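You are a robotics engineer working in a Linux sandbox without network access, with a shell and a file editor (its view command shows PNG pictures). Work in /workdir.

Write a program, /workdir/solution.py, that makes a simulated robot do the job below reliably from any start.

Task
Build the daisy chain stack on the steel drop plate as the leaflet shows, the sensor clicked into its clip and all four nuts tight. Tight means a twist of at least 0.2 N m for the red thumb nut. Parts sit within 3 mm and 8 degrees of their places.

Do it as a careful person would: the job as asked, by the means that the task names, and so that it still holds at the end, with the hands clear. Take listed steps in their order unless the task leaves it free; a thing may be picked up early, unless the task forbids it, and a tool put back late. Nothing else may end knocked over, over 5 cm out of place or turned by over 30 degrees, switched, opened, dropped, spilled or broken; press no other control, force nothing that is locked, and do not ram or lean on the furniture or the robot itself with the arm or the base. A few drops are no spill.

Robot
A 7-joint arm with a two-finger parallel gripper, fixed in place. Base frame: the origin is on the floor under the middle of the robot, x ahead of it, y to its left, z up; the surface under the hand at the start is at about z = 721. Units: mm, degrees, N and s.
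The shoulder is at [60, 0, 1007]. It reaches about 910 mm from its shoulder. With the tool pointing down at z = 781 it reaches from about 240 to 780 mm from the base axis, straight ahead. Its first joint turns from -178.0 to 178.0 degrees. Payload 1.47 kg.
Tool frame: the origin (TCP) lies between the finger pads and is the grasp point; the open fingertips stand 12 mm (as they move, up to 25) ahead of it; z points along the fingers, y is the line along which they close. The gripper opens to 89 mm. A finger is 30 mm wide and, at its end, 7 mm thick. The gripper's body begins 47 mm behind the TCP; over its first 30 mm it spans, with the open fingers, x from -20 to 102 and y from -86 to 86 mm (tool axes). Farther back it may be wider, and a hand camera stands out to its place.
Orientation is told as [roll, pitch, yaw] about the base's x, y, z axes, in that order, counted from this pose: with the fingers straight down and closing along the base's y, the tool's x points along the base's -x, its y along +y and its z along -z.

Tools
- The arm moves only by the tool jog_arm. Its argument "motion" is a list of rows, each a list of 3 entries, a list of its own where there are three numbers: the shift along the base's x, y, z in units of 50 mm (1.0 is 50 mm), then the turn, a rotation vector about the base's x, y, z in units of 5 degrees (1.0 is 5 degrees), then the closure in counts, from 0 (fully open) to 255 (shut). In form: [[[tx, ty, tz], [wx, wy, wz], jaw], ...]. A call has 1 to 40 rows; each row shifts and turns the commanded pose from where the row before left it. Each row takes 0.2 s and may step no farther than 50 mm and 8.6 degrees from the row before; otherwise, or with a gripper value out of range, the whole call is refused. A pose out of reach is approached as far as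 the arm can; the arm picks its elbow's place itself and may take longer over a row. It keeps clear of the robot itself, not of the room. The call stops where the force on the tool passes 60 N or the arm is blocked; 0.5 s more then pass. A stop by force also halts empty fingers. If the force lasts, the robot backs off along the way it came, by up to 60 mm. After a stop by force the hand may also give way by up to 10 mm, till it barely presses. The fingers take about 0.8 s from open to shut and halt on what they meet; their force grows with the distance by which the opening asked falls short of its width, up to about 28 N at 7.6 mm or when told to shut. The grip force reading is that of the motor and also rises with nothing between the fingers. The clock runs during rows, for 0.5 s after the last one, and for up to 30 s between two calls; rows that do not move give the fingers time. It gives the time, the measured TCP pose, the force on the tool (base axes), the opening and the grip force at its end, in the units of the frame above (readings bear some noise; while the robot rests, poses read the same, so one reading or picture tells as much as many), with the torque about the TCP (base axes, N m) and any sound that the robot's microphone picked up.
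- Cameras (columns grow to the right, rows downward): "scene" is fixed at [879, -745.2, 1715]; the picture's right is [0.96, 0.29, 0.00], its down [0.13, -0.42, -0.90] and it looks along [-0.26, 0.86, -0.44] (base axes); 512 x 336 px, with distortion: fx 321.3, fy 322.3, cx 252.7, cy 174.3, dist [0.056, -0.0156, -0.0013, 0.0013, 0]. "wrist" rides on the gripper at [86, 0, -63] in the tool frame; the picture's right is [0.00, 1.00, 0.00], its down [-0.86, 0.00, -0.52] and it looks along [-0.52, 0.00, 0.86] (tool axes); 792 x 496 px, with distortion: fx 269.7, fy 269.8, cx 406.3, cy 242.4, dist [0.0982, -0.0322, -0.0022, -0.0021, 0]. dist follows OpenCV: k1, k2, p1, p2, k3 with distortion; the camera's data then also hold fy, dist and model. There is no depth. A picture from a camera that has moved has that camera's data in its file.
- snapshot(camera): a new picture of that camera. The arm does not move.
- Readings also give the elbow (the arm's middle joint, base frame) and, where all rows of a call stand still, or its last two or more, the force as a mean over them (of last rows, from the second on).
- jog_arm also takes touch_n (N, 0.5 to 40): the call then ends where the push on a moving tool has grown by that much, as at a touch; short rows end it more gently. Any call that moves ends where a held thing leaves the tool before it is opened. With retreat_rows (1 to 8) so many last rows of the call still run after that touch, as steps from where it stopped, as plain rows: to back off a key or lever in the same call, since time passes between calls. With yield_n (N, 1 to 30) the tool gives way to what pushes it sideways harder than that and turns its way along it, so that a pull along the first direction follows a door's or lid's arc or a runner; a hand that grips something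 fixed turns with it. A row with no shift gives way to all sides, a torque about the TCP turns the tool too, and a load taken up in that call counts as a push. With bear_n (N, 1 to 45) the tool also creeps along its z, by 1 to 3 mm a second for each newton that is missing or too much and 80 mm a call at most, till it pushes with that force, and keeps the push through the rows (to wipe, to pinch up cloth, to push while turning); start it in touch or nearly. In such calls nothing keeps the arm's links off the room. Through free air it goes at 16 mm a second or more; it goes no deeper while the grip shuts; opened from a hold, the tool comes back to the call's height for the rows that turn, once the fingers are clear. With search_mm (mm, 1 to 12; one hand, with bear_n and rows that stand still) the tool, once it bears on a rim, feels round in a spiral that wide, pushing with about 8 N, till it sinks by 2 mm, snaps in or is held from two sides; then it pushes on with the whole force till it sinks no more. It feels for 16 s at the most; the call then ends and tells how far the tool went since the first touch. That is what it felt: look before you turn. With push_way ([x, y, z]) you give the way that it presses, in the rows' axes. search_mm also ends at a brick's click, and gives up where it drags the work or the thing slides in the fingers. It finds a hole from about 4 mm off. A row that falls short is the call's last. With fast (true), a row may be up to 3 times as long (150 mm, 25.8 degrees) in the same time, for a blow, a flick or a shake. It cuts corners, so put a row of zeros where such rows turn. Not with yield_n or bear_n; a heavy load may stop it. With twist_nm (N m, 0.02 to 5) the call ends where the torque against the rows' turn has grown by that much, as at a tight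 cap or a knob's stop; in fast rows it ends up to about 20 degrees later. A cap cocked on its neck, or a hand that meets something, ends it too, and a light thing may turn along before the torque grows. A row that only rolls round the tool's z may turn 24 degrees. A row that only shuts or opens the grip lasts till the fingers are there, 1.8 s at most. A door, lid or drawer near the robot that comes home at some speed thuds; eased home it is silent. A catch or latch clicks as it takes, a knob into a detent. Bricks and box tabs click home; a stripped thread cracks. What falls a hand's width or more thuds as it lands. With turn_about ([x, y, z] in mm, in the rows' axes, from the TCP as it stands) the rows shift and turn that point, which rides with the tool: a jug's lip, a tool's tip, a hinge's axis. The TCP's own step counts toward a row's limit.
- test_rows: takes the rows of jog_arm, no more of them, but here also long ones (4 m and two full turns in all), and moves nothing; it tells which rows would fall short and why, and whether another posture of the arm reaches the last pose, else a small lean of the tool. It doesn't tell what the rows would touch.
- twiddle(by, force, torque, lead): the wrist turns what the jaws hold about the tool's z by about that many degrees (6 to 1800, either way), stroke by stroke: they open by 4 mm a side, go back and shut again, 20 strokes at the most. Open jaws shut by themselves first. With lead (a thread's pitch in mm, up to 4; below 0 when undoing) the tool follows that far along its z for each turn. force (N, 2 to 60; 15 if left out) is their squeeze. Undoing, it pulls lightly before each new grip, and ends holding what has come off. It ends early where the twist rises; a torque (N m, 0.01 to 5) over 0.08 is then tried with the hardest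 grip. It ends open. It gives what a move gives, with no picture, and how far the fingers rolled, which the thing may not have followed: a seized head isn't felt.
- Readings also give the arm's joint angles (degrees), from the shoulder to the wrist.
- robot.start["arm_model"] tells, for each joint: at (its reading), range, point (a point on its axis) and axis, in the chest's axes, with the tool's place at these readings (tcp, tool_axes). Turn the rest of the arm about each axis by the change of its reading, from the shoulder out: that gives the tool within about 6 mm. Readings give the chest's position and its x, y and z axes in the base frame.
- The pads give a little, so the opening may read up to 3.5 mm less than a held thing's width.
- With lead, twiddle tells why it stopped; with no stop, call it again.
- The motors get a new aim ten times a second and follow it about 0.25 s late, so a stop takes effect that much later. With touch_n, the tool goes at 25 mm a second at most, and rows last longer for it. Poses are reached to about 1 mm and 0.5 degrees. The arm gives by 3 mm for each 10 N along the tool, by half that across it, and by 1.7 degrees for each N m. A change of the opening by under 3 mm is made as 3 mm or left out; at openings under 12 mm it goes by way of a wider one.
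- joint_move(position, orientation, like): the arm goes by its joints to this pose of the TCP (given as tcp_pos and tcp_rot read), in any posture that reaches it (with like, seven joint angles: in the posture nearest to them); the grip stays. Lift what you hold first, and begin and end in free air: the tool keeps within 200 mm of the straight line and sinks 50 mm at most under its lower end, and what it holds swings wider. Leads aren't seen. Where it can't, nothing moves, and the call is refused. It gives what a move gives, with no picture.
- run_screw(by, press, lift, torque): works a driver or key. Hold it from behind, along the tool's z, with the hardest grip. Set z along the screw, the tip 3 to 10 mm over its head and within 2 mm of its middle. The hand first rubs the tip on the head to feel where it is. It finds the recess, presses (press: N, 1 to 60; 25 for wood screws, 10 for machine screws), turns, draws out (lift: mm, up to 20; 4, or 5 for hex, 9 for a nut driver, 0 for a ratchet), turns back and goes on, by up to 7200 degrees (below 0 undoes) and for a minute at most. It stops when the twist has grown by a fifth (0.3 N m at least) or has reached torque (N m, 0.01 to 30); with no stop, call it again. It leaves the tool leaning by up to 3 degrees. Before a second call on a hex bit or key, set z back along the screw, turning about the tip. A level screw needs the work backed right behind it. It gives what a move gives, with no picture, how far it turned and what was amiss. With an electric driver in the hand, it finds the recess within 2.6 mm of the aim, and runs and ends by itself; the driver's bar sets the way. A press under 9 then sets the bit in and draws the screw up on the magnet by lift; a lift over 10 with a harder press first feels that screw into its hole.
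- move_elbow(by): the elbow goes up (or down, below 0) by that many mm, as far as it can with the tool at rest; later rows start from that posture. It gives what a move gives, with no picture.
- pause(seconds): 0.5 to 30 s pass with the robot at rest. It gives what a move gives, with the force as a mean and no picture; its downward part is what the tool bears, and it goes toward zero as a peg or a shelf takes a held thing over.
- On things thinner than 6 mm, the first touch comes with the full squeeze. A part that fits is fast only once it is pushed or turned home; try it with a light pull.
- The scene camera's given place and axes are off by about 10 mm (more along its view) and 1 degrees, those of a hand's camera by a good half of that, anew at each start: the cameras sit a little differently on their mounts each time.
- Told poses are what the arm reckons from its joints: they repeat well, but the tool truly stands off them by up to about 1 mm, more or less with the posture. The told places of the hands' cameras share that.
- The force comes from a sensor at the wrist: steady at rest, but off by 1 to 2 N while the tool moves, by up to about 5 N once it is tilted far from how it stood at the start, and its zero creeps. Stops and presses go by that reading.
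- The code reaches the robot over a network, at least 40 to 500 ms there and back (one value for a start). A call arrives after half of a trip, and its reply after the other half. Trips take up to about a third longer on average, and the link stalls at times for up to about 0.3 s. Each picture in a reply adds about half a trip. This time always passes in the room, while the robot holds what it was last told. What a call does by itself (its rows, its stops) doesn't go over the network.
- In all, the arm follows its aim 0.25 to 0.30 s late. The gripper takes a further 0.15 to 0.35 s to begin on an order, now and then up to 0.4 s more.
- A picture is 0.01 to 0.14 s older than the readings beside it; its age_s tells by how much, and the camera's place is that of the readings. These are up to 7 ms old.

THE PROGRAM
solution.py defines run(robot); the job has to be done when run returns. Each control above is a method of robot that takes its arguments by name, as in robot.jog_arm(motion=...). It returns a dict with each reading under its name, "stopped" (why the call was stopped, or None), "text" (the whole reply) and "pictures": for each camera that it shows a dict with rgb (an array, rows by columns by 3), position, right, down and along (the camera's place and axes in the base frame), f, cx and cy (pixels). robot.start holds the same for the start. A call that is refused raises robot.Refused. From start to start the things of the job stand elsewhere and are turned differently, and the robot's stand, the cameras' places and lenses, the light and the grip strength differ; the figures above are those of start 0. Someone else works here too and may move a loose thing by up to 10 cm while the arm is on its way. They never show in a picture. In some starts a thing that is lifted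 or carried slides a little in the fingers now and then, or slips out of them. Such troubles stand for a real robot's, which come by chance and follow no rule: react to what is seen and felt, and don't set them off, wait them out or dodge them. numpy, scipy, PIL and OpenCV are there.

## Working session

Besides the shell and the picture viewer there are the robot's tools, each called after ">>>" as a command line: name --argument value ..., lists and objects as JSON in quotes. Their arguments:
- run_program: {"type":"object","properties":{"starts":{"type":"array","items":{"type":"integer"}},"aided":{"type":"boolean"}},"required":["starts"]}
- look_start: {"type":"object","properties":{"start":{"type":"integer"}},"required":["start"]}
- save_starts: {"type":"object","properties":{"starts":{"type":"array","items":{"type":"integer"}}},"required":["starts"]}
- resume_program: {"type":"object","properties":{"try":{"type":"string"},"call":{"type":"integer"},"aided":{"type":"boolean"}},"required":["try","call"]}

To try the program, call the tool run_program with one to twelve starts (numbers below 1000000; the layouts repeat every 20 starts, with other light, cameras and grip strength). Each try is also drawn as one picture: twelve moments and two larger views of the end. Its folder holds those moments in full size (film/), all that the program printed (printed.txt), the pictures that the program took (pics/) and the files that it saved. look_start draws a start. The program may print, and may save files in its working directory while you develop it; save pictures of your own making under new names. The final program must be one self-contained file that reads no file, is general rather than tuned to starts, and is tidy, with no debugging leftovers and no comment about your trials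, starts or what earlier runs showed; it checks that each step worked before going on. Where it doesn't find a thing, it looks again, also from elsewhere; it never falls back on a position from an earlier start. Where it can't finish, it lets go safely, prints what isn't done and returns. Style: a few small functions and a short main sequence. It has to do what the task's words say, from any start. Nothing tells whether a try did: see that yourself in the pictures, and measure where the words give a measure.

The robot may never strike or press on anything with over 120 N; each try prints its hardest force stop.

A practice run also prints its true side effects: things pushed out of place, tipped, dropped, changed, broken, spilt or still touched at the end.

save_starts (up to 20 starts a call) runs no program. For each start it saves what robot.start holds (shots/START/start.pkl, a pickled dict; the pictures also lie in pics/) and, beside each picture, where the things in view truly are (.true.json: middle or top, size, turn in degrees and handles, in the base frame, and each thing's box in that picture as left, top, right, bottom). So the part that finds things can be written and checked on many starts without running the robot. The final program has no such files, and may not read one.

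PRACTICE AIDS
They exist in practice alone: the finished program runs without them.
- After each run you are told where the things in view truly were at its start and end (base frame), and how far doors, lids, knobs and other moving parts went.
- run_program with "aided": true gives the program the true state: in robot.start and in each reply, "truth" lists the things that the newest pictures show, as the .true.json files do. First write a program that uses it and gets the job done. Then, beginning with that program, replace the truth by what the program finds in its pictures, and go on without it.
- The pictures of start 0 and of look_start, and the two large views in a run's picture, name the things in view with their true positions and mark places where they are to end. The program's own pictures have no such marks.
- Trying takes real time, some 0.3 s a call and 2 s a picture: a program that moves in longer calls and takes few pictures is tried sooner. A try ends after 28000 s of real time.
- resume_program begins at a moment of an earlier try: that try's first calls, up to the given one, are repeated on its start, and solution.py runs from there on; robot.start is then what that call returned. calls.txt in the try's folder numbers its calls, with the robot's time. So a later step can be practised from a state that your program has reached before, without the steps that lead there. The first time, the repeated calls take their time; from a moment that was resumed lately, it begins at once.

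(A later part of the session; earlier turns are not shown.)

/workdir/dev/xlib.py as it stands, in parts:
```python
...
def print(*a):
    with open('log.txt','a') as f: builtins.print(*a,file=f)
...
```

```bash
cd /workdir && cat src/d_arm.py && ls runs 2>/dev/null | tail -3; ls
```

```text
# ---------------------------------------------------------------- the arm

EASY_REACH, HAND_LENGTH = 530, 247


class Mishap(Exception):
    """An attempt went wrong; the step may be tried again."""


class Slip(Mishap):
    def __init__(self, part):
        super().__init__(f"the {part.kind.name} slipped out of the fingers")
        self.part = part


class Arm:
    """The robot, with the pose that it was last told (its aim) and the part that it holds."""

    def __init__(self, robot):
        self.robot, self.jaw, self.sounds = robot, 0, ""
        self.load = None  # the held part, in the tool frame
        self.load_sighting = 0.0  # where it showed in the picture when it was taken
        self.note(robot.start)
        self.forget_aim()

    def note(self, reply):
        self.reply = reply
        self.position = np.array(reply["tcp_pos"], float)
        self.axes = turn("xyz", reply["tcp_rot"]) @ np.diag([-1.0, 1.0, -1.0])
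        self.force, self.opening = np.array(reply["force"], float), reply["grip_width"]
        self.joints, self.twist = reply["joint angles"], reply["torque"][2]
        self.sounds += str(reply.get("heard", ""))

    def forget_aim(self):
        self.aim, self.aim_axes, self.readings = self.position, self.axes, 0

    @property
    def held(self):
        return self.load.carried_by(self.position, self.axes)

    def jog(self, rows, **options):
        """Runs the rows; tells whether they ended early."""
        for first in range(0, len(rows), 40):
            self.note(self.robot.jog_arm(motion=rows[first:first + 40], **options))
            if self.load and (self.opening < 6 or "left the tool" in str(self.reply["stopped"])):
                part, self.load = self.held, None
                self.forget_aim()
                raise Slip(part)
            if self.reply["stopped"]:
                return True
        return False

    def line(self, start, start_axes, end, axes, step):
        """Rows of a straight move, turning the way that keeps the wrist within its range."""
        first, last = np.array(hand_angles(start_axes)), np.array(hand_angles(axes))
        first[0] = nearest_turn(first[0], azimuth(start) - self.joints[6])
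        turning = angle_of(start_axes, axes) > 3
        last[0] = nearest_turn(last[0], azimuth(end) if turning else first[0])
        count = 1 + int(max(np.linalg.norm(end - start) / step,
                            np.linalg.norm(last - first) / max(7.5, step / 6)))
        path = [start_axes, *(hand(*angles) for angles in np.linspace(first, last, count + 1)[1:])]
        turns = [Rotation.from_matrix(b @ a.T).as_rotvec(degrees=True) for a, b in pairwise(path)]
        return [[((end - start) / count / 50).tolist(), (w / 5).tolist(), self.jaw] for w in turns]

    def rows(self, point, axes, step):
        """Rows that lead to a pose; large turns are made where the arm isn't stretched."""
        stops = [(self.aim, self.aim_axes), (point, axes)]
        if angle_of(self.aim_axes, axes) > 30:
            stops[1:1] = [(polar(EASY_REACH, azimuth(place), place[2]), its_axes)
                          for place, its_axes in stops if radius(place) > EASY_REACH + 20]
        return [row for a, b in pairwise(stops) for row in self.line(*a, *b, step)]

    def move(self, point, axes=None, step=40, **guard):
        """Goes to a pose, `step` mm a row; tells whether the guard felt a touch."""
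        start, axes = self.aim, self.aim_axes if axes is None else axes
        stopped = self.jog(self.rows(point, axes, step), **guard)
        self.aim, self.aim_axes = point, axes
        if "row's line" in self.reply["text"]:
            way = (point - start) / np.linalg.norm(point - start)
            self.aim = start + way * ((self.position - start) @ way)
        elif stopped or "out of reach" in self.reply["text"]:
            self.forget_aim()
            raise Mishap("the arm didn't get where it was sent")
        elif not guard:
            self.check_aim()
        return stopped

    def check_aim(self):
        """In free air the readings scatter round the aim, so their running mean recovers it."""
        error = self.position - self.aim
        self.readings = 1 if abs(error).max() > 1.3 else min(self.readings + 1, 10)
        self.aim = self.aim + error / self.readings
        if abs(self.axes - self.aim_axes).max() > np.radians(0.8) or self.readings == 1:
            self.aim_axes = self.axes

    def feel(self, distance, force, step=1):
        """Goes up, or down below 0, till it meets that force; tells whether it did."""
        return self.move(self.aim + UP * distance, step=step, touch_n=force)

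    def open(self, width):
        self.load, self.jaw = None, int(np.clip(255 * (1 - width / 88.7), 0, 255))
        self.jog([[[0, 0, 0], [0, 0, 0], self.jaw]])

    def shut(self):
        self.open(0)

    def roll(self, angle, step, **options):
        """Turns the hand clockwise as seen from above; tells whether it ended early."""
        count = int(abs(angle) / step) + 1
        stopped = self.jog([[[0, 0, 0], [0, 0, -angle / count / 5], self.jaw]] * count, **options)
        self.aim_axes = hand(hand_angles(self.axes)[0])
        return stopped

    def can_reach(self, point, axes, height):
        """Can the arm get there by way of that height?"""
        above = np.array([*point[:2], height])
        rows = self.rows(above, axes, 100)
        rows.append([((point - above) / 50).tolist(), [0, 0, 0], self.jaw])
        return "fall short" not in self.robot.test_rows(motion=rows)["text"]

    def straighten(self):
        """Gets the wrist the usual way round and the elbow up, if they have strayed."""
        sideways = turn("z", azimuth(self.position))[:, 1]
        if self.joints[5] < 0 or abs(self.joints[4]) > 70 or abs(self.joints[6]) > 172:
            self.go_home()
        elif abs((self.reply["elbow"] - SHOULDER) @ sideways) > 50:
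            self.note(self.robot.move_elbow(by=200))

    def go_home(self):
        """Goes to a plain posture high over the bench."""
        if self.aim[2] < 930:
            self.move(polar(450, azimuth(self.aim), 1000))
        angle = float(np.clip(azimuth(self.position), -30, 100))
        self.note(self.robot.joint_move(position=polar(450, angle, 1000).tolist(),
                                        orientation=[0, 0, wrap(angle - 180)],
                                        like=[angle, -5, 0, 115, 0, 70, 0]))
        self.forget_aim()


def forearm_points(point, axes):
    """Points on the forearm's underside, which comes low when the hand leans far."""
    wrist = point - HAND_LENGTH * axes[:, 2]
    return grid(polar(radius(wrist) - 70, azimuth(wrist), wrist[2] - 100), 110, 10).reshape(-1, 3)


def within_reach(point, axes):
    """Is the pose one that the arm takes easily, with its wrist well off the bench?"""
    wrist = point - HAND_LENGTH * axes[:, 2]
    x, y, z = (wrist - SHOULDER) @ axes
    facing, lean, _ = hand_angles(axes)
    side = abs(wrap(facing - azimuth(point)))
    return (np.hypot(z, np.hypot(x, y) - 76) < 630 and radius(wrist) > 190
            and (side < 166 if lean < 42 else 70 < side < 135))


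028_start317
028_start318
028_start319
dev
pics
runs
shots
solution.py
src
start0
```

```bash
cd /workdir && cat src/e_bench.py
```

```text
# ---------------------------------------------------------------- the bench and what is on it

WORK_HALF = 560  # half the side of the square that is searched
STOCK = {SENSOR: 1, SILVER: 4, GREEN: 1, BRASS: 4, BLUE: 1, NUT: 4}
LEVEL = [2, 2, 0, 0, 0, 2]  # spread of a fit that keeps a thing at its height


class Bench:
    """What is known of the work place, and the ways of looking at it."""

    def __init__(self, arm):
        self.arm, self.z = arm, NOMINAL_BENCH
        self.mount, self.gain = np.zeros(6), np.ones(3, np.float32)
        self.plate, self.parts = None, []
        self.duds = []  # parts that couldn't be gripped, each with the hand's axes
        self.deck = PLATE_TOP  # height of the stack's top face
        self.cells = self.heights = None
        self.sweep_offsets = cycle([(0, 0), (-60, 12), (50, -10)])

    @property
    def centre(self):
        return polar(480, 45, self.z)

    def under(self, point):
        return np.array([*point[:2], self.z])

    def snap(self):
        arm = self.arm
        screens = [finger_points(arm.opening) * [1, side, 1] for side in (1, -1)]
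        if arm.load:
            _, _, _, _, high, a, b = arm.load.kind.solids[0]
            screens.append(arm.load.at([*product((-a, a), (-b, b), (0, high))]))
        screens = [arm.position + screen @ arm.axes.T for screen in screens]
        picture = arm.robot.snapshot(camera="wrist")["pictures"]["wrist"]
        return View(picture, screens, self.mount, self.gain)

    def view_from(self, eye, axes):
        self.arm.move(eye - axes @ CAMERA, axes)
        return self.snap()

    def sweep(self):
        """Views of the whole work area, from other places each time."""
        self.arm.open(89)
        self.arm.go_home()
        out, round_by = next(self.sweep_offsets)
        stops = [(400 + out, angle, 1030, 15) for angle in (90, 65, 40, 15, -10)]
        stops += [(640 - abs(out), angle, 1060, 30) for angle in (0, 22, 44, 66, 88)]
        return [self.view_from(polar(distance, angle + round_by, z), hand(angle + round_by, lean))
                for distance, angle, z, lean in stops]

    def orbit(self, spot):
        """Views of one spot from all sides."""
        turns = [hand(azimuth(spot) + side, lean)
                 for side, lean in ((135, 0), (70, 30), (0, -10), (-70, 30), (-135, 0))]
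        return [self.view_from(spot + axes @ [86, 0, -240], axes) for axes in turns]

    def get_to_know(self):
        """Calibrates the camera and finds the plate, the parts and the free room."""
        views = self.sweep() + self.orbit(self.centre)
        self.mount, self.z = calibrate(views)
        cells = grid(polar(540, 45, self.z), 200, 5)
        self.gain *= BENCH_TINT / [np.ma.median(from_above(views, cells, lambda v: v.rgb[..., c]))
                                   for c in range(3)]
        plates = (find_plates(views, PLATE, self.centre, WORK_HALF)
                  or find_plates(self.sweep(), PLATE, self.centre, WORK_HALF))
        if not plates:
            raise Mishap("the steel drop plate wasn't found")
        self.plate = plates[0]
        self.take_stock(views, BOARDS)
        large = [self.plate, *self.parts]
        fit(views, large, [3, 3, 3, 0, 0, 2], [3] * 12 + [2] * 8, self.mount)
        levels = np.array([thing.foot[2] for thing in large])
        self.z = levels[abs(levels - levels[0]) < 2].mean()
        self.take_stock(views, (SENSOR, SILVER, BRASS, NUT))
        self.carve(views)

    def touch_plate(self):
        """Sets all heights right by touching the plate with the fingertips."""
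        arm, axes, tips = self.arm, hand(azimuth(self.plate.foot)), tip_reach(19)
        arm.open(19)
        for _ in range(3):
            self.travel(self.plate.at([STACK_X, 0, POST_TOP + tips + 8]), axes)
            touched = arm.feel(PLATE_TOP - POST_TOP, 5, 5) or arm.feel(-15, 3)
            error = arm.position[2] - tips - PLATE_TOP - self.z
            views = self.follow_plate(self.plate.foot, axes, (35, -35))
            if touched and abs(error) < 8:
                self.z = self.plate.foot[2] = self.z + error
                self.mount[:3] += error * UP @ views[0].axes
                return
        raise Mishap("the plate wasn't felt where it was seen")

    def search(self, views, kind, centre, half, count):
        """Loose things of a kind that lie any way up on the bench or on the stack."""
        if kind is SILVER:
            posts = [self.plate.at(filling(rod(x, y, 0, POST_TOP, 7))) for x, y in POSTS]
            views = [view.screened(view.screens + posts) for view in views]
        found = find(views, kind, centre, half, count, tumbled=True)
        if kind not in BOARDS and self.plate.distance(centre) < half:
            high = find(views, kind, self.plate.at(UP * self.deck), 100, 12, tumbled=True)
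            found += [thing for thing in high if self.plate.distance(self.under(thing.middle)) < 1]
        return self.loose(found)

    def take_stock(self, views, kinds):
        for kind in kinds:
            count = 110 if kind is SILVER else 3 * STOCK[kind] + 1
            found = self.loose(find(views, kind, self.centre, WORK_HALF, count))
            if sum(thing.score > SURE for thing in found) < STOCK[kind]:
                found = self.search(views, kind, self.centre, WORK_HALF, count)
            self.parts = [part for part in self.parts if part.kind is not kind]
            self.remember(found[:STOCK[kind] + 2])

    def best_guess(self, kind):
        """The part of that kind to try next: of the sure ones, that nearest to the plate."""
        def merit(part):
            return part.score == HANDLED, min(part.score, SURE), -self.plate.distance(part.foot)[0]

        return max((part for part in self.parts if part.kind is kind), key=merit, default=None)

    def loose(self, things):
        """Those of the things that aren't part of the stack or just features of a board."""
        boards = [part for part in self.parts if part.kind in BOARDS]
        kept = []
        for thing in things:
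            doubts = sum(thing.same_as(dud) for dud, _ in self.duds)
            if thing.kind is SILVER:
                doubts += 3 * any(board.distance(self.under(thing.middle)) < 4 for board in boards)
            if self.plate.distance(thing.middle) > 4:
                kept.append(replace(thing, score=thing.score * 0.85 ** doubts))
        return distinct(thing for thing in kept if thing.score > FAIR)

    def remember(self, things):
        for thing in things:
            self.parts = [part for part in self.parts if not part.same_as(thing)] + [thing]

    def add_to_stack(self, kind, seat):
        """Notes a fitted part: one with play only hides the plate, a nut also marks its place."""
        (x, y, z), stack, play = seat, self.plate.kind, 0 if kind is NUT else 1
        solids = [(shape, u + x, v + y, low + z, high + z, a + play, b + play)
                  for shape, u, v, low, high, a, b in kind.solids if high > low]
        self.plate.kind = (replace(stack, covers=(*stack.covers, *solids)) if play
                           else replace(stack, solids=stack.solids + solids))
        if kind in BOARDS:
            self.deck = z + kind.solids[0][4]

    def carve(self, views):
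        """Maps how high things may stand: a point is free if some view sees bare bench past it."""
        self.cells = grid(self.centre, WORK_HALF, 4)
        self.heights = np.full(self.cells.shape[:2], 200, np.float32)
        for height in (160, 125, 100, 80, 62, 46, 32, 20, 12, 6, 0):
            bare = from_above(views, self.cells + UP * height, lambda view: view.bare)
            self.heights[bare.sum(0).filled(0) > 0.9] = height
        for part in self.parts:
            if part.kind in BOARDS and part.score > SURE:
                self.mark(part, 15, 0)

    def crowding(self, points):
        """A cost for having the hand or its load at these points: high near known things."""
        tops = sample(self.heights, (points - self.cells[0, 0])[:, :2] / 4)
        cost = 0.02 * np.clip((self.z + tops - points[:, 2]) / 6, 0, 1).sum()
        cost += 0.03 * max(0.0, np.hypot(*(points - SHOULDER).T[:2]).max() - 720)
        for thing in [self.plate, *self.parts]:
            low = points[points[:, 2] < thing.foot[2] + thing.kind.height + 9]
            gap = thing.distance(low).min(initial=9)
            if gap == 0 and thing is self.plate:
                return np.inf
            cost += 0.3 * (9 - gap) ** 2 + 15 * max(0.0, 4 - gap)
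        return cost if points[:, 2].min() > self.z - 3 else np.inf

    def hand_cost(self, point, axes, opening):
        if not all(within_reach(np.r_[point[:2], z], axes) for z in (point[2], self.clear_height)):
            return np.inf
        cost = self.crowding(point + hand_points(round(opening)) @ axes.T)
        return cost + (self.crowding(forearm_points(point, axes)) if axes[2, 2] > -0.7 else 0)

    def mark(self, thing, margin, height):
        """Sets the map's height under a thing."""
        self.heights.flat[thing.distance(self.cells.reshape(-1, 3)) < margin] = height

    def free_spots(self, room):
        """Spots of bare bench, in easy reach and off its edge, with about that much room."""
        gaps = 4 * ndimage.distance_transform_edt(self.heights == 0)[::6, ::6].ravel()
        spots = np.array([self.under(cell) for cell in self.cells[::6, ::6].reshape(-1, 3)])
        edge = cv2.convexHull(np.float32(spots[gaps > 0, :2]))
        for thing in [self.plate, *self.parts]:
            gaps = np.minimum(gaps, thing.distance(spots))
        awkward = [0.3 * max(0, abs(radius(spot) - 470) - 120)
                   + 0.1 * max(0, 140 - cv2.pointPolygonTest(edge, spot[:2], True))
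                   + 0.01 * np.linalg.norm(spot - self.arm.position) for spot in spots]
        return spots[np.argsort((room - gaps).clip(0) + awkward)[:24]]

    @property
    def clear_height(self):
        load = self.arm.load
        return self.z + (150 if load and load.kind in BOARDS else 115)

    def choose(self, poses):
        """Of the poses (cost, point, axes, opening), the reachable one that has most room."""
        queue, misses = sorted((pose[0], False, i) for i, pose in enumerate(poses)), 0
        while queue and queue[0][0] < np.inf and misses < 30:
            cost, judged, i = heappop(queue)
            _, point, axes, opening = poses[i]
            if not judged:
                heappush(queue, (cost + self.hand_cost(point, axes, opening), True, i))
            elif self.arm.can_reach(point, axes, self.clear_height):
                return point, axes
            misses += judged
        raise Mishap("it is out of reach")

    def rise(self):
        if self.arm.aim[2] < self.clear_height - 3:
            self.arm.move(np.array([*self.arm.aim[:2], self.clear_height]), step=25)

    def travel(self, point, axes):
        """Goes to a pose over the top of everything."""
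        self.rise()
        self.arm.move(np.array([*point[:2], max(point[2], self.clear_height)]), axes)
        if point[2] < self.clear_height:
            if self.arm.move(point, step=5, touch_n=8):
                raise Mishap("something is in the hand's way")
            self.arm.check_aim()

    def look_at(self, spot, axes, sides):
        """Views from over a spot, with the hand that far to its sides."""
        views = []
        for side in sides:
            angle = azimuth(spot) + np.degrees(side / radius(spot))
            self.travel(polar(radius(spot), angle, max(spot[2], self.clear_height)), axes)
            views.append(self.snap())
        return views

    def refit_plate(self, views):
        poses = [replace(self.plate, axes=self.plate.axes @ turn("z", off)) for off in range(-4, 5)]
        return settle_plate(views, poses, 6, LEVEL)

    def follow_plate(self, spot, axes, sides):
        """Brings the plate's pose up to date; it is loose and may have been moved."""
        views = self.look_at(spot, axes, sides)
        plate, last = self.refit_plate(views), self.plate.foot
        for sides in ((130, 0, -130), (-200, -70, 70, 200)):
            if plate.score < GOOD:
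                views = self.look_at(last, hand(azimuth(last), 20), sides)
                plate = distinct([self.refit_plate(views),
                                  *find_plates(views, self.plate.kind, last, 260)])[0]
        if plate.score < FAIR:
            raise Mishap("the plate is out of sight")
        self.plate = replace(plate, foot=self.under(plate.foot))
        return views
```

```bash
cd /workdir && cat src/f_job.py
```

```text
# ---------------------------------------------------------------- taking parts

LEAST_LEAN, MOST_LEAN = -38, 68  # beyond these the hand meets the bench


def askew(load):
    """Is the part held so that no lean of the hand stands it up?"""
    return abs(load.axes[1, 2]) > 0.25


def upright_lean(load):
    """The lean of the hand at which the held part stands upright."""
    return 180 if askew(load) else heading([-load.axes[2, 2], load.axes[0, 2]])


def placing_axes(plate, load, seat):
    """The hand's axes for putting a part that is held like this on its seat."""
    ahead, lean = azimuth(plate.at(seat)), 0 if load.kind is NUT else upright_lean(load)
    if load.kind.solids[0][0] == "rod":
        return hand(ahead + (140 if load.kind is NUT else 0), lean)
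    facing = heading(plate.axes[:, 0]) - heading(hand(0, lean) @ load.axes[:, 0])
    if load.kind is SENSOR:
        facing = ahead + (facing - ahead + 45) % 90 - 45
    return hand(facing, lean)


def ready_to_fit(plate, load):
    """Can a part that is held like this go on the stack the right way round?"""
    if load.kind in BOARDS:
        above = (STACK_X, 0, 150)
        return within_reach(plate.at(above), placing_axes(plate, load, above))
    return abs(upright_lean(load)) < 3 and abs(load.foot[0]) < 4


def grip_width(part, axes):
    """How wide the part, or a board's connector, is between the pads."""
    shape, _, _, _, _, a, b = part.kind.solids[1 if part.kind in BOARDS else 0]
    x, y, z = abs(axes[:, 1] @ part.axes)
    return 2 * (a * np.hypot(x, y) if shape == "rod" else a * x + b * y) + part.kind.height * z


def grip_point(part, axes):
    """Where the TCP goes for the pads to hold the part with their corners off the bench."""
    _, _, _, low, high, half, _ = part.kind.solids[0]
    if part.upright or part.kind in BOARDS:
        along, height, depth, clear = part.kind.grip_at, part.kind.grip_at, 5.0, 3.0
    else:
        along, depth, clear = (low + high) / 2, 1.0, 1.7
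        height = min(half, 10.0) if part.axes[2, 2] > -0.7 else 5.0
    sine, _, cosine = abs(part.up @ axes)
    lack = max(0.0, clear + 13.5 * sine + depth * cosine - height)
    slide = min(7.0, lack / sine) if sine > 0.1 else 0.0
    depth -= (lack - slide * sine) / cosine
    slide *= np.sign(part.up @ axes[:, 0])
    return part.at(UP * along) + axes @ [slide, 0, depth - tip_reach(19)]


def grasp_axes(part):
    """The ways in which the hand may be turned to take the part."""
    frame, facings, leans = part.axes, range(0, 360, 90), range(-30, 41, 5)
    if abs(part.axes[:, 2] @ part.up) < 0.97:
        frame = turn("z", heading(part.axes[:, 2]))
        facings, leans = range(0, 360, 30), range(-35, 61, 5)
    elif part.kind.solids[0][0] == "rod":
        frame = turn("z", azimuth(part.foot))
        facings, leans = range(-165, 166, 15), range(-30, 41, 10)
    return [frame @ hand(facing, lean) for facing, lean in product(facings, leans)]


def plan_grasp(bench, part):
    """A way to take the part that hasn't failed: the TCP from its middle, and the hand's axes."""
    failed = [axes for dud, axes in bench.duds if dud.same_as(part)]
    poses = []
    for axes in grasp_axes(part):
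        facing, load = hand_angles(axes)[0], part.seen_from(part.foot, axes)
        after, width = upright_lean(load), grip_width(part, axes)
        cost = 6 * abs(part.up @ axes[:, 0]) + 0.004 * abs(wrap(facing - azimuth(part.foot)))
        cost += 8 * (abs(after) > 3) + 20 * (not LEAST_LEAN < after < MOST_LEAN)
        cost += max(0, abs(after) - 150) + 10 * (0.25 < abs(axes[:, 1] @ part.axes[:, 2]) < 0.95)
        cost += 8 * (part.kind in BOARDS and not ready_to_fit(bench.plate, load))
        cost += 5 * (width > 30) + sum(6 * (abs(axes[:, 1] @ other[:, 1]) > 0.85)
                                       + 15 * (angle_of(axes, other) < 25) for other in failed)
        for aside in (0, -9, 9) if part.up @ axes[:, 2] < -0.999 else (0,):
            point = grip_point(part, axes) + aside * axes[:, 0]
            poses.append((cost + 1.5 * abs(aside), point, axes, width + GAP))
    point, axes = bench.choose(poses)
    return point - part.middle, axes


def look_closely(bench, guess):
    """Loose parts like the guess that show at or round its place, the best match first."""
    kind, spot = guess.kind, bench.under(guess.middle)
    axes = hand(azimuth(spot), np.interp(radius(spot), [180, 280, 560, 760], [-20, 0, 0, 35]))
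    views = bench.look_at(guess.middle - 100 * axes[:, 2], axes, (45, -45))
    found = bench.search(views, kind, spot, 170 if kind in BOARDS else 40, 4)
    if not found or found[0].score < SURE:
        found += bench.search(views, kind, spot, 200, 40 if kind is SILVER else 8)
    if not found and kind in BOARDS:
        fit(views, [guess], [3] * 6)
        return [guess] if rate(views, guess) > SURE else []
    return distinct(found)


def locate(bench, kind):
    """Finds a loose part of the kind from close by; searches the whole bench if need be."""
    bench.arm.open(89)
    for attempt in range(8):
        if not bench.best_guess(kind):
            bench.take_stock(bench.sweep(), [kind])
        if not (guess := bench.best_guess(kind)):
            break
        bench.parts.remove(guess)
        found = look_closely(bench, guess)
        bench.remember(found)
        for part in found:
            close = np.hypot(*(part.middle - guess.middle)[:2]) < 45
            if close and part.score >= min(SURE, found[0].score) - 0.02 * attempt:
                bench.parts.remove(part)
                return part
    raise Mishap(f"no loose {kind.name} was found")


def sight_load(arm, view):
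    """How far the held part shows off its known place, across the line of sight."""
    across = np.cross(arm.load.middle - CAMERA, [0, 1, 0])
    shifts = np.arange(-8, 8.1, 0.1)
    ways = np.outer(shifts, arm.axes @ across / np.linalg.norm(across))
    return shifts[edge_match([view.screened(view.screens[:2])], arm.held, ways).argmax()]


def grasp(bench, part, offset, axes):
    """Has a last look at the part and closes the fingers on it."""
    arm, width = bench.arm, grip_width(part, axes)
    arm.open(width + GAP)
    bench.travel(part.middle + offset + part.up * 28, axes)
    views = [bench.snap()]
    part.foot = best_pose(views, [part], 4, 1).foot
    fit(views, [part], LEVEL)
    if rate(views, part) < FAINT:
        raise Mishap(f"the {part.kind.name} has moved")
    if arm.move(point := part.middle + offset, step=3, touch_n=4):
        if arm.position[2] > point[2] + 4.5:
            raise Mishap("something is in the fingers' way")
        arm.move(arm.aim + UP)
    arm.shut()
    load = part.seen_from(arm.position, axes)
    if not (9 if askew(load) else width - 3) < arm.opening < width + 2:
        raise Mishap(f"the {part.kind.name} isn't gripped squarely")
    arm.load = replace(load, foot=load.foot - [0, load.middle[1], 0])


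def pick(bench, part):
    """Takes the part and lifts it."""
    offset, axes = plan_grasp(bench, part)
    try:
        grasp(bench, part, offset, axes)
    except Mishap:
        bench.duds.append((part, axes))
        bench.remember([replace(part, score=HANDLED)])
        raise
    bench.arm.load_sighting = sight_load(bench.arm, bench.snap())
    bench.rise()


def set_down(bench):
    """Puts the held part on a free spot, upright if the hand can lean that far."""
    arm, load, opening = bench.arm, bench.arm.load, bench.arm.opening + GAP
    lean, best_side = upright_lean(load), 0
    if askew(load):
        lean = hand_angles(arm.axes)[1]
    elif not LEAST_LEAN - 3 < lean < MOST_LEAN + 3:
        lean, best_side = np.clip(lean - 90 * np.sign(lean), LEAST_LEAN, MOST_LEAN), 90
    rim = np.vstack([outline(load.kind, eye)[0] for eye in (UP * 1e3, UP * -1e3)])
    lowest = (np.vstack([load.at(rim), finger_points(arm.opening)]) @ hand(0, lean)[2]).min()
    poses = []
    for rank, spot in enumerate(bench.free_spots(85 if load.kind in BOARDS else 45)):
        for side in range(-120, 121, 30):
            axes = hand(azimuth(spot) + side, lean)
            point = bench.under(spot - axes @ load.middle) - UP * lowest
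            part = load.carried_by(point, axes)
            cost = 0.1 * rank + 0.02 * abs(abs(side) - best_side) + 5 * bench.crowding(part.at(rim))
            if not part.upright:
                retake = hand(heading(part.axes[:, 2]), MOST_LEAN - 93)
                cost += min(100, bench.hand_cost(grip_point(part, retake), retake, opening))
            poses.append((cost, point, axes, opening))
    point, axes = bench.choose(poses)
    bench.mark(load.carried_by(point, axes), 3, 2)  # another spot is to be tried next time
    bench.travel(point + UP * 16, axes)
    arm.feel(-20, 3, 1.5)
    part = replace(arm.held, score=HANDLED)
    arm.open(opening)
    bench.rise()
    if abs(lean) > 20:
        arm.move(arm.aim, hand(azimuth(point)))
        arm.straighten()
    bench.remember([part])


def fetch(bench, kind):
    """Ends with a part of the kind held squarely; one taken otherwise is set down and retaken."""
    for _ in range(5):
        pick(bench, part := locate(bench, kind))
        if ready_to_fit(bench.plate, bench.arm.load) and part.axes[2, 2] > 0.999:
            return
        set_down(bench)
    raise Mishap(f"the {kind.name} won't stand upright")


# ---------------------------------------------------------------- fitting parts

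NUT_START = 59.2  # height of a nut's foot where the thread begins; its pitch is 1 mm
TOP_BOARD_SEAT = (STACK_X, 0, 51.6)
WRIST_RANGE = 160
TIGHT, TIGHT_ENOUGH = 0.3, 0.21
DABS = np.array([(0, 0), (-1, 0), (1, 0), (0, 1), (0, -1), (-1.9, 0), (1.9, 0),
                 *product((1.1, -1.1), repeat=2), (0, 0)])


def foot_height(bench):
    return bench.arm.held.foot[2] - bench.z


def line_up(bench, kind, seat, entry):
    """Brings the held part over its seat, with its foot just above the height `entry`."""
    arm, known = bench.arm, bench.plate

    def pose(height):
        axes = placing_axes(bench.plate, arm.load, seat)
        return bench.plate.at([*seat[:2], height]) - axes @ arm.load.foot, axes

    views = bench.follow_plate(*pose(entry), (130, -130) if kind in BOARDS else (0,))
    if kind in BOARDS and np.linalg.norm(bench.plate.foot - known.foot) < 3:
        bench.plate = known  # a held board hides too much of the plate for a fine fit
    bench.travel(*pose(entry + 14))
    view = bench.snap()
    if abs(sight_load(arm, view) - arm.load_sighting) > 1.2:
        raise Mishap(f"the {kind.name} has slid in the fingers")
    if kind not in BOARDS:
        fit([*views, view], [bench.plate], LEVEL, (3, 2, 2))
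        if edge_match([view], bench.plate)[0] < FAINT:
            raise Mishap("the plate has moved")
    for height in (7, 3.5):
        arm.move(*pose(entry + height))


def feel_way_in(bench, inside, stride):
    """Lowers the held part's foot below that height, dabbing about for the way if it catches."""
    arm = bench.arm
    above, level = arm.aim, hand(hand_angles(arm.axes)[0])[:, :2]
    for count, dab in enumerate(DABS):
        if count:
            if arm.feel(above[2] - arm.aim[2], 8, 3):
                return
            arm.move(above + stride * level @ dab)
        arm.feel(inside - 2.5 - foot_height(bench), 4)
        if foot_height(bench) < inside + 0.1 * count:
            return
    raise Mishap(f"the {arm.load.kind.name} doesn't find its way in")


def put_on(bench, kind, seat):
    """Starts the held part on its way: into the clip's mouth or over the tips of the posts."""
    line_up(bench, kind, seat, CLIP_TOP if kind is SENSOR else POST_TOP)
    if kind is SENSOR:
        feel_way_in(bench, PLATE_TOP + 3.3, 0.9)
    else:
        feel_way_in(bench, NUT_START + 1.5 if kind is NUT else POST_TOP - 3.5, 1.4)


def lower_home(bench, height):
    """Slides the held part down its posts."""
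    for step in (4, 2, 2):
        if foot_height(bench) > height + 1:
            bench.arm.feel(height - foot_height(bench), 7, step)
    if foot_height(bench) > height + 2.5:
        raise Mishap(f"the {bench.arm.load.kind.name} didn't go home")


def press_till_snap(arm):
    """Presses straight down, ever harder, till a snap is heard; tells whether one was."""
    lowest = arm.position[2] - 3.5
    way = -UP - 0.2 * turn("z", azimuth(arm.position))[:, 0]  # the arm bows outward under load
    for _ in range(16):
        if "snap" in arm.sounds or arm.force[2] > 46 or arm.position[2] < lowest:
            break
        arm.move(arm.aim + 2.5 * way + arm.force * [0.15, 0.15, 0], step=1, touch_n=20)
    arm.move(arm.position + 0.5 * UP, step=3, touch_n=40)
    return "snap" in arm.sounds


def click_in(bench, height):
    """Snaps the held sensor into its clip; the fingertips push its top if the pads won't hold."""
    arm = bench.arm
    if press_till_snap(arm):
        return
    let_go(bench)
    arm.shut()
    top = bench.plate.at([CLIP_X, 0, height + SENSOR.height])
    bench.travel(top + UP * (tip_reach(0) + 8), arm.aim_axes)
    arm.feel(-10, 3)
    if not press_till_snap(arm):
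        raise Mishap("the sensor didn't click in")


def start_thread(bench):
    """Turns the nut under a light push till a light pull shows that the thread has it."""
    arm, turned = bench.arm, 0.0
    for _ in range(2):
        turned += WRIST_RANGE - arm.joints[6]
        arm.roll(WRIST_RANGE - arm.joints[6], 12, bear_n=4)
        arm.forget_aim()
        arm.feel(1, 10)
        if arm.feel(3.5, 3, 0.5):
            return turned
        arm.feel(-6, 3)
        arm.roll(-WRIST_RANGE - arm.joints[6], 12)
    raise Mishap("the nut didn't take the thread")


def regrip_nut(arm, height):
    """Winds the open hand back and shuts it on the nut; tells the twist reading's zero."""
    arm.open(38)
    arm.roll(-WRIST_RANGE - arm.joints[6], 23.5)
    arm.move(np.r_[arm.aim[:2], height])
    zero = arm.twist
    arm.shut()
    if not 21 < arm.opening < 27:
        raise Mishap("the nut isn't between the fingers")
    return zero


def run_stroke(arm, free):
    """Turns the nut, quickly for `free` degrees and then slowly; tells whether it has seated."""
    if free > 30 and arm.roll(min(free, WRIST_RANGE - arm.joints[6]), 23.5, twist_nm=0.15):
        return True
    room = WRIST_RANGE - arm.joints[6]
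    return room > 30 and arm.roll(room, 8.1, twist_nm=0.12)


def stack_turn(bench):
    """How far the top board shows turned clockwise about the hand."""
    views, pivot = [bench.snap()], bench.arm.position
    board = Thing(BLUE, bench.plate.axes, bench.plate.at(TOP_BOARD_SEAT) - pivot)
    return max(np.arange(-5, 20, 0.5),
               key=lambda angle: edge_match(views, board.carried_by(pivot, turn("z", -angle)))[0])


def tighten(bench, height):
    """Turns the seated nut on in small steps till it bears a tight twist at rest.

    Less margin has to do where the pads slip or the loose plate starts to turn along.
    """
    arm = bench.arm
    zero, borne, before = regrip_nut(arm, height), 0.0, stack_turn(bench)
    for count in range(45):
        arm.roll(4, 5)
        borne, turned = max(borne, arm.twist - zero), stack_turn(bench) - before
        wanted = TIGHT_ENOUGH if turned > 1.5 else np.interp(count, [10, 30], [TIGHT, TIGHT_ENOUGH])
        if borne >= wanted:
            return
        if turned > 7.5:
            print(f"A thumb nut may not be tight: the plate turned along at {borne:.2f} N m.")
            return
        if turned > 1.5:
            arm.feel(height - 3 - arm.aim[2], 20)  # holds the plate down on the bench
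    raise Mishap("the nut doesn't come tight")


def screw_down(bench, height):
    """Runs the held nut down its post and tightens it."""
    arm = bench.arm
    left = 360 * (min(foot_height(bench), NUT_START) - height)
    lowest = bench.z + height + arm.load.foot[2]
    if left > 1200:
        left -= start_thread(bench)
    for _ in range(12):
        regrip_nut(arm, lowest + max(left, 0) / 360)
        before = arm.joints[6]
        seated = run_stroke(arm, left - 150)
        left -= arm.joints[6] - before
        if seated and left < 600:
            break
    tighten(bench, lowest)


# ---------------------------------------------------------------- the job

STEPS = [(SENSOR, (CLIP_X, 0, PLATE_TOP), click_in),
         *[(SILVER, (x, y, PLATE_TOP), lower_home) for x, y in POSTS],
         (GREEN, (STACK_X, 0, 26.0), lower_home),
         *[(BRASS, (x, y, 27.6), lower_home) for x, y in POSTS],
         (BLUE, TOP_BOARD_SEAT, lower_home),
         *[(NUT, (x, y, 53.2), screw_down) for x, y in POSTS]]


def let_go(bench):
    bench.arm.open(max(bench.arm.opening, 14) + 12)
    bench.rise()


def on_seat(bench, kind, seat):
    """The part of that kind which the pictures show on the seat, or None."""
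    bench.arm.open(89)
    place = bench.plate.at(seat)
    side = np.clip(wrap(hand_angles(bench.arm.axes)[0] - azimuth(place)), -140, 140)
    views = bench.follow_plate(place, hand(azimuth(place) + side), (35, -35))
    part = best_pose(views, [Thing(kind, bench.plate.axes, bench.plate.at(seat) + UP * lift)
                             for lift in range(10 if kind is NUT else 2)], 1, 1)
    fit(views, [part], [1, 1, 1, 0, 0, 2], (2, 2))
    return part if rate(views, part) > (FAINT / 1.5 if kind is SILVER else GOOD) else None


def recover(bench, trouble):
    """Gets the hand empty and clear after a mishap. A part that sticks is left where it is."""
    arm = bench.arm
    if isinstance(trouble, Slip):
        lost = trouble.part
        bench.remember([Thing(lost.kind, np.eye(3), bench.under(lost.foot), HANDLED)])
    if not arm.load or arm.feel(max(2, bench.clear_height - arm.aim[2]), 9, 3):
        let_go(bench)
    arm.straighten()
    if arm.load:
        set_down(bench)


def do_step(bench, kind, seat, secure):
    """Puts one part on the stack, trying again after mishaps."""
    trouble = part = None
    bench.arm.sounds = ""
    for _ in range(8):
        try:
            if trouble:
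                recover(bench, trouble)
                part = on_seat(bench, kind, seat)
            bench.arm.straighten()
            if part and secure is lower_home:
                return
            if part:
                grasp(bench, part, *plan_grasp(bench, part))
            else:
                fetch(bench, kind)
                put_on(bench, kind, seat)
            secure(bench, seat[2])
            let_go(bench)
            if on_seat(bench, kind, seat):
                return
            raise Mishap(f"the {kind.name} doesn't show on its seat")
        except (Mishap, bench.arm.robot.Refused) as error:
            trouble = error
    raise trouble


def run(robot):
    bench, done = Bench(Arm(robot)), 0
    try:
        bench.get_to_know()
        bench.touch_plate()
        for kind, seat, secure in STEPS:
            do_step(bench, kind, seat, secure)
            bench.add_to_stack(kind, seat)
            done += 1
        bench.arm.go_home()
    except (Mishap, robot.Refused) as error:
        print(f"Stopped: {error}. Not fitted:", ", ".join(kind.name for kind, _, _ in STEPS[done:]))
        try:
            recover(bench, error)
        except (Mishap, robot.Refused):
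            bench.arm.open(89)
```

```bash
cd /workdir && ls runs/028_start310 && cat runs/028_start310/printed.txt; grep -n "" runs/028_start310/calls.txt | tail -90 | cut -c1-200; cat dev/Q.py
```

```text
calls.txt
film
film.png
pics
printed.txt
solution.py
Stopped: it found no way there; nothing moved. Not fitted: blue board, thumb nut, thumb nut, thumb nut, thumb nut
392:392 579.1 s snapshot
393:393 580.9 s jog_arm
394:394 581.0 s snapshot
395:395 582.8 s jog_arm
396:396 584.0 s jog_arm
397:397 584.1 s snapshot
398:398 585.4 s jog_arm
399:399 585.4 s snapshot
400:400 585.8 s test_rows
401:401 587.5 s jog_arm
402:402 588.6 s jog_arm
403:403 591.2 s jog_arm
404:404 591.2 s snapshot
405:405 594.0 s jog_arm
406:406 595.2 s jog_arm
407:407 595.3 s snapshot
408:408 596.7 s jog_arm
409:409 598.8 s jog_arm
410:410 598.8 s snapshot
411:411 599.8 s jog_arm
412:412 600.8 s jog_arm
413:413 600.9 s snapshot
414:414 601.8 s jog_arm
415:415 602.6 s jog_arm
416:416 605.0 s jog_arm
417:417 607.0 s jog_arm
418:418 608.5 s jog_arm
419:419 609.7 s jog_arm
420:420 611.3 s jog_arm
421:421 612.9 s jog_arm
422:422 612.9 s snapshot
423:423 614.8 s jog_arm
424:424 614.9 s snapshot
425:425 615.9 s jog_arm
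426:426 618.9 s jog_arm
427:427 619.0 s snapshot
428:428 620.4 s jog_arm
429:429 620.5 s snapshot
430:430 620.8 s test_rows
431:431 622.4 s jog_arm
432:432 629.4 s jog_arm
433:433 632.6 s jog_arm
434:434 632.6 s snapshot
435:435 635.4 s jog_arm
436:436 636.8 s jog_arm
437:437 636.8 s snapshot
438:438 638.3 s jog_arm
439:439 643.3 s jog_arm
440:440 643.4 s snapshot
441:441 644.4 s jog_arm
442:442 645.4 s jog_arm
443:443 645.4 s snapshot
444:444 646.4 s jog_arm
445:445 647.2 s jog_arm
446:446 649.8 s jog_arm
447:447 651.8 s jog_arm
448:448 653.0 s jog_arm
449:449 655.0 s jog_arm
450:450 656.6 s jog_arm
451:451 658.2 s jog_arm
452:452 658.3 s snapshot
453:453 660.1 s jog_arm
454:454 660.2 s snapshot
455:455 661.2 s jog_arm
456:456 664.6 s jog_arm
457:457 664.7 s snapshot
458:458 666.1 s jog_arm
459:459 666.2 s snapshot
460:460 667.4 s test_rows
461:461 669.2 s jog_arm
462:462 674.4 s jog_arm
463:463 677.6 s jog_arm
464:464 677.7 s snapshot
465:465 680.5 s jog_arm
466:466 681.9 s jog_arm
467:467 682.0 s snapshot
468:468 683.9 s jog_arm
469:469 689.8 s jog_arm
470:470 689.9 s snapshot
471:471 692.3 s jog_arm
472:472 693.1 s jog_arm
473:473 694.9 s jog_arm
474:474 695.7 s jog_arm
475:475 696.6 s jog_arm
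476:476 697.5 s jog_arm
477:477 698.4 s jog_arm
478:478 699.3 s jog_arm
479:479 700.2 s jog_arm
480:480 701.0 s jog_arm
481:481 702.7 s jog_arm
# python dev/Q.py run call call ... : pictures of a clean run
import sys,glob,cv2,numpy as np,json
d=glob.glob('/workdir/runs/'+sys.argv[1]+'*')[0]
sn=[int(l.split()[0]) for l in open(d+'/calls.txt') if 'snapshot' in l]
fs=sorted(glob.glob(d+'/pics/*_wrist.png'),key=lambda f:int(f.split('/')[-1].split('_')[0]))[1:]
ims=[]
for n in map(int,sys.argv[2:]):
    f=fs[sn.index(n)]; im=cv2.imread(f); j=json.load(open(f[:-3]+'json'))
    cv2.putText(im,'%d %s'%(n,np.round(j['position']).astype(int)),(5,30),0,1,(0,0,255),2); ims.append(im)
c=2 if len(ims)<=4 else 3 if len(ims)<=9 else 4
sz={2:(792,496),3:(560,350),4:(440,275)}[c]
ims=[cv2.resize(i,sz,interpolation=cv2.INTER_AREA) for i in ims]
while len(ims)%c: ims.append(0*ims[0])
cv2.imwrite('/tmp/a.png',np.vstack([np.hstack(ims[i:i+c]) for i in range(0,len(ims),c)]))
print(len(sn),len(fs))
```

```bash
cd /workdir && python dev/Q.py 028_start310 399 404 407 410 413 422 429 434 437 440 443 452 459 464 467 470
```

```text
115 115
```

View /tmp/a.png

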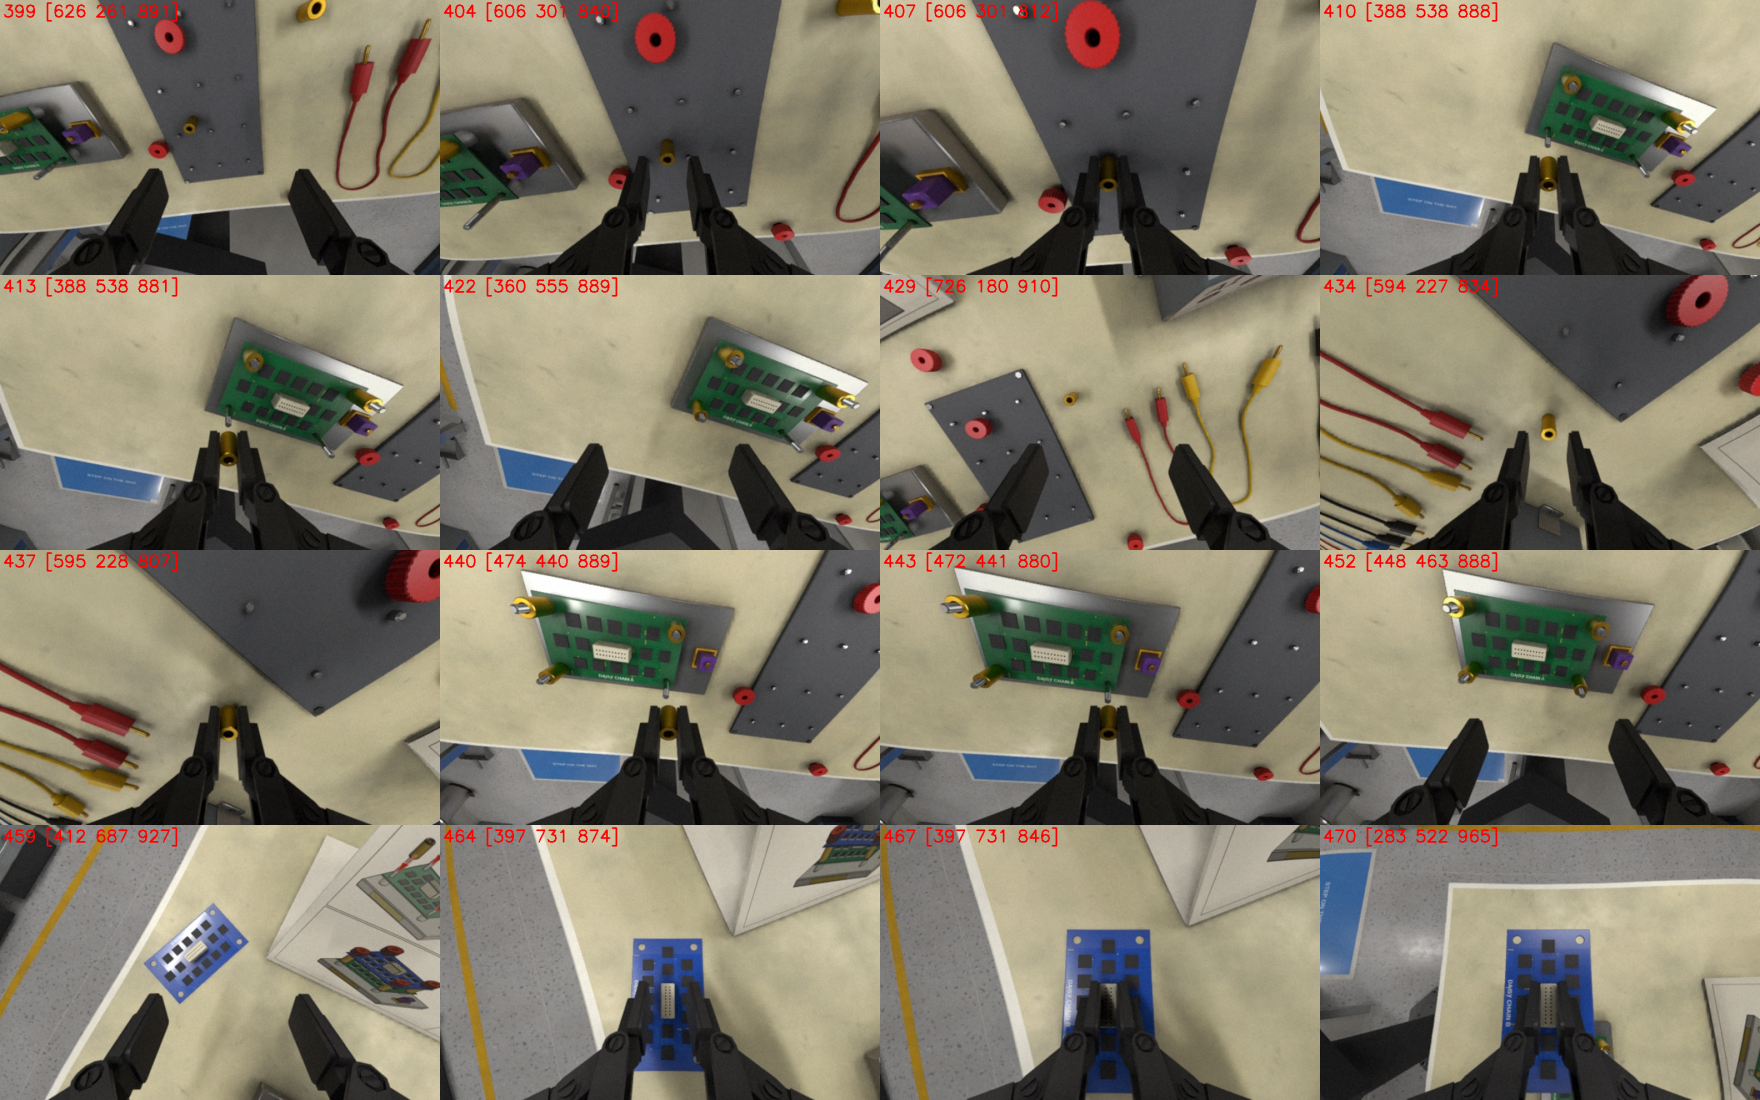

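View /workdir/runs/028_start310/film.png

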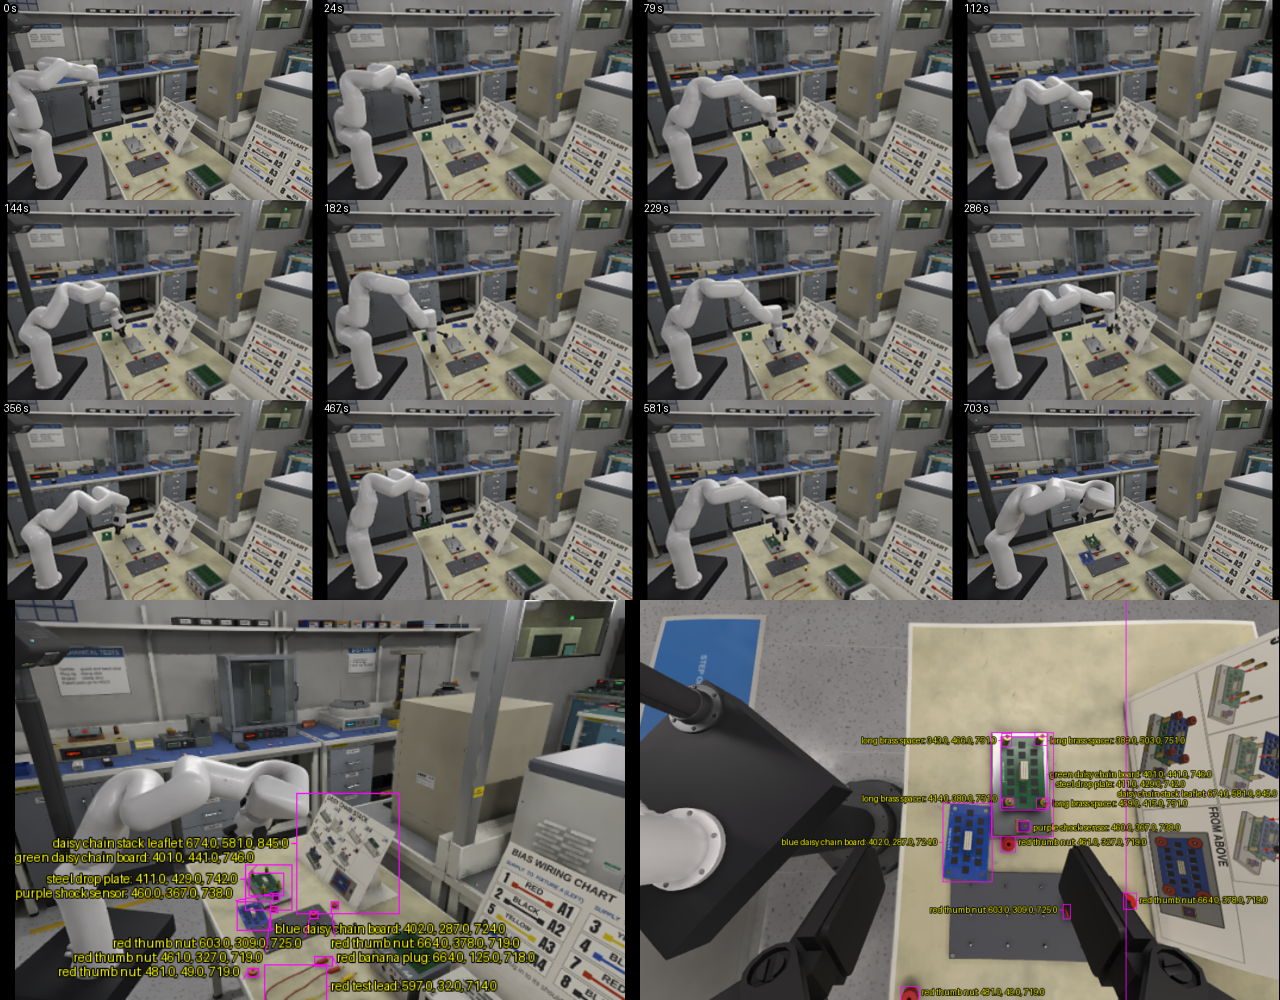

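```bash
cd /workdir && cp solution.py /tmp/solution_028.py && cat > solution.py <<'E'
def run(robot):
    print(robot.start["text"])
E
echo ok
```

```text
ok
```

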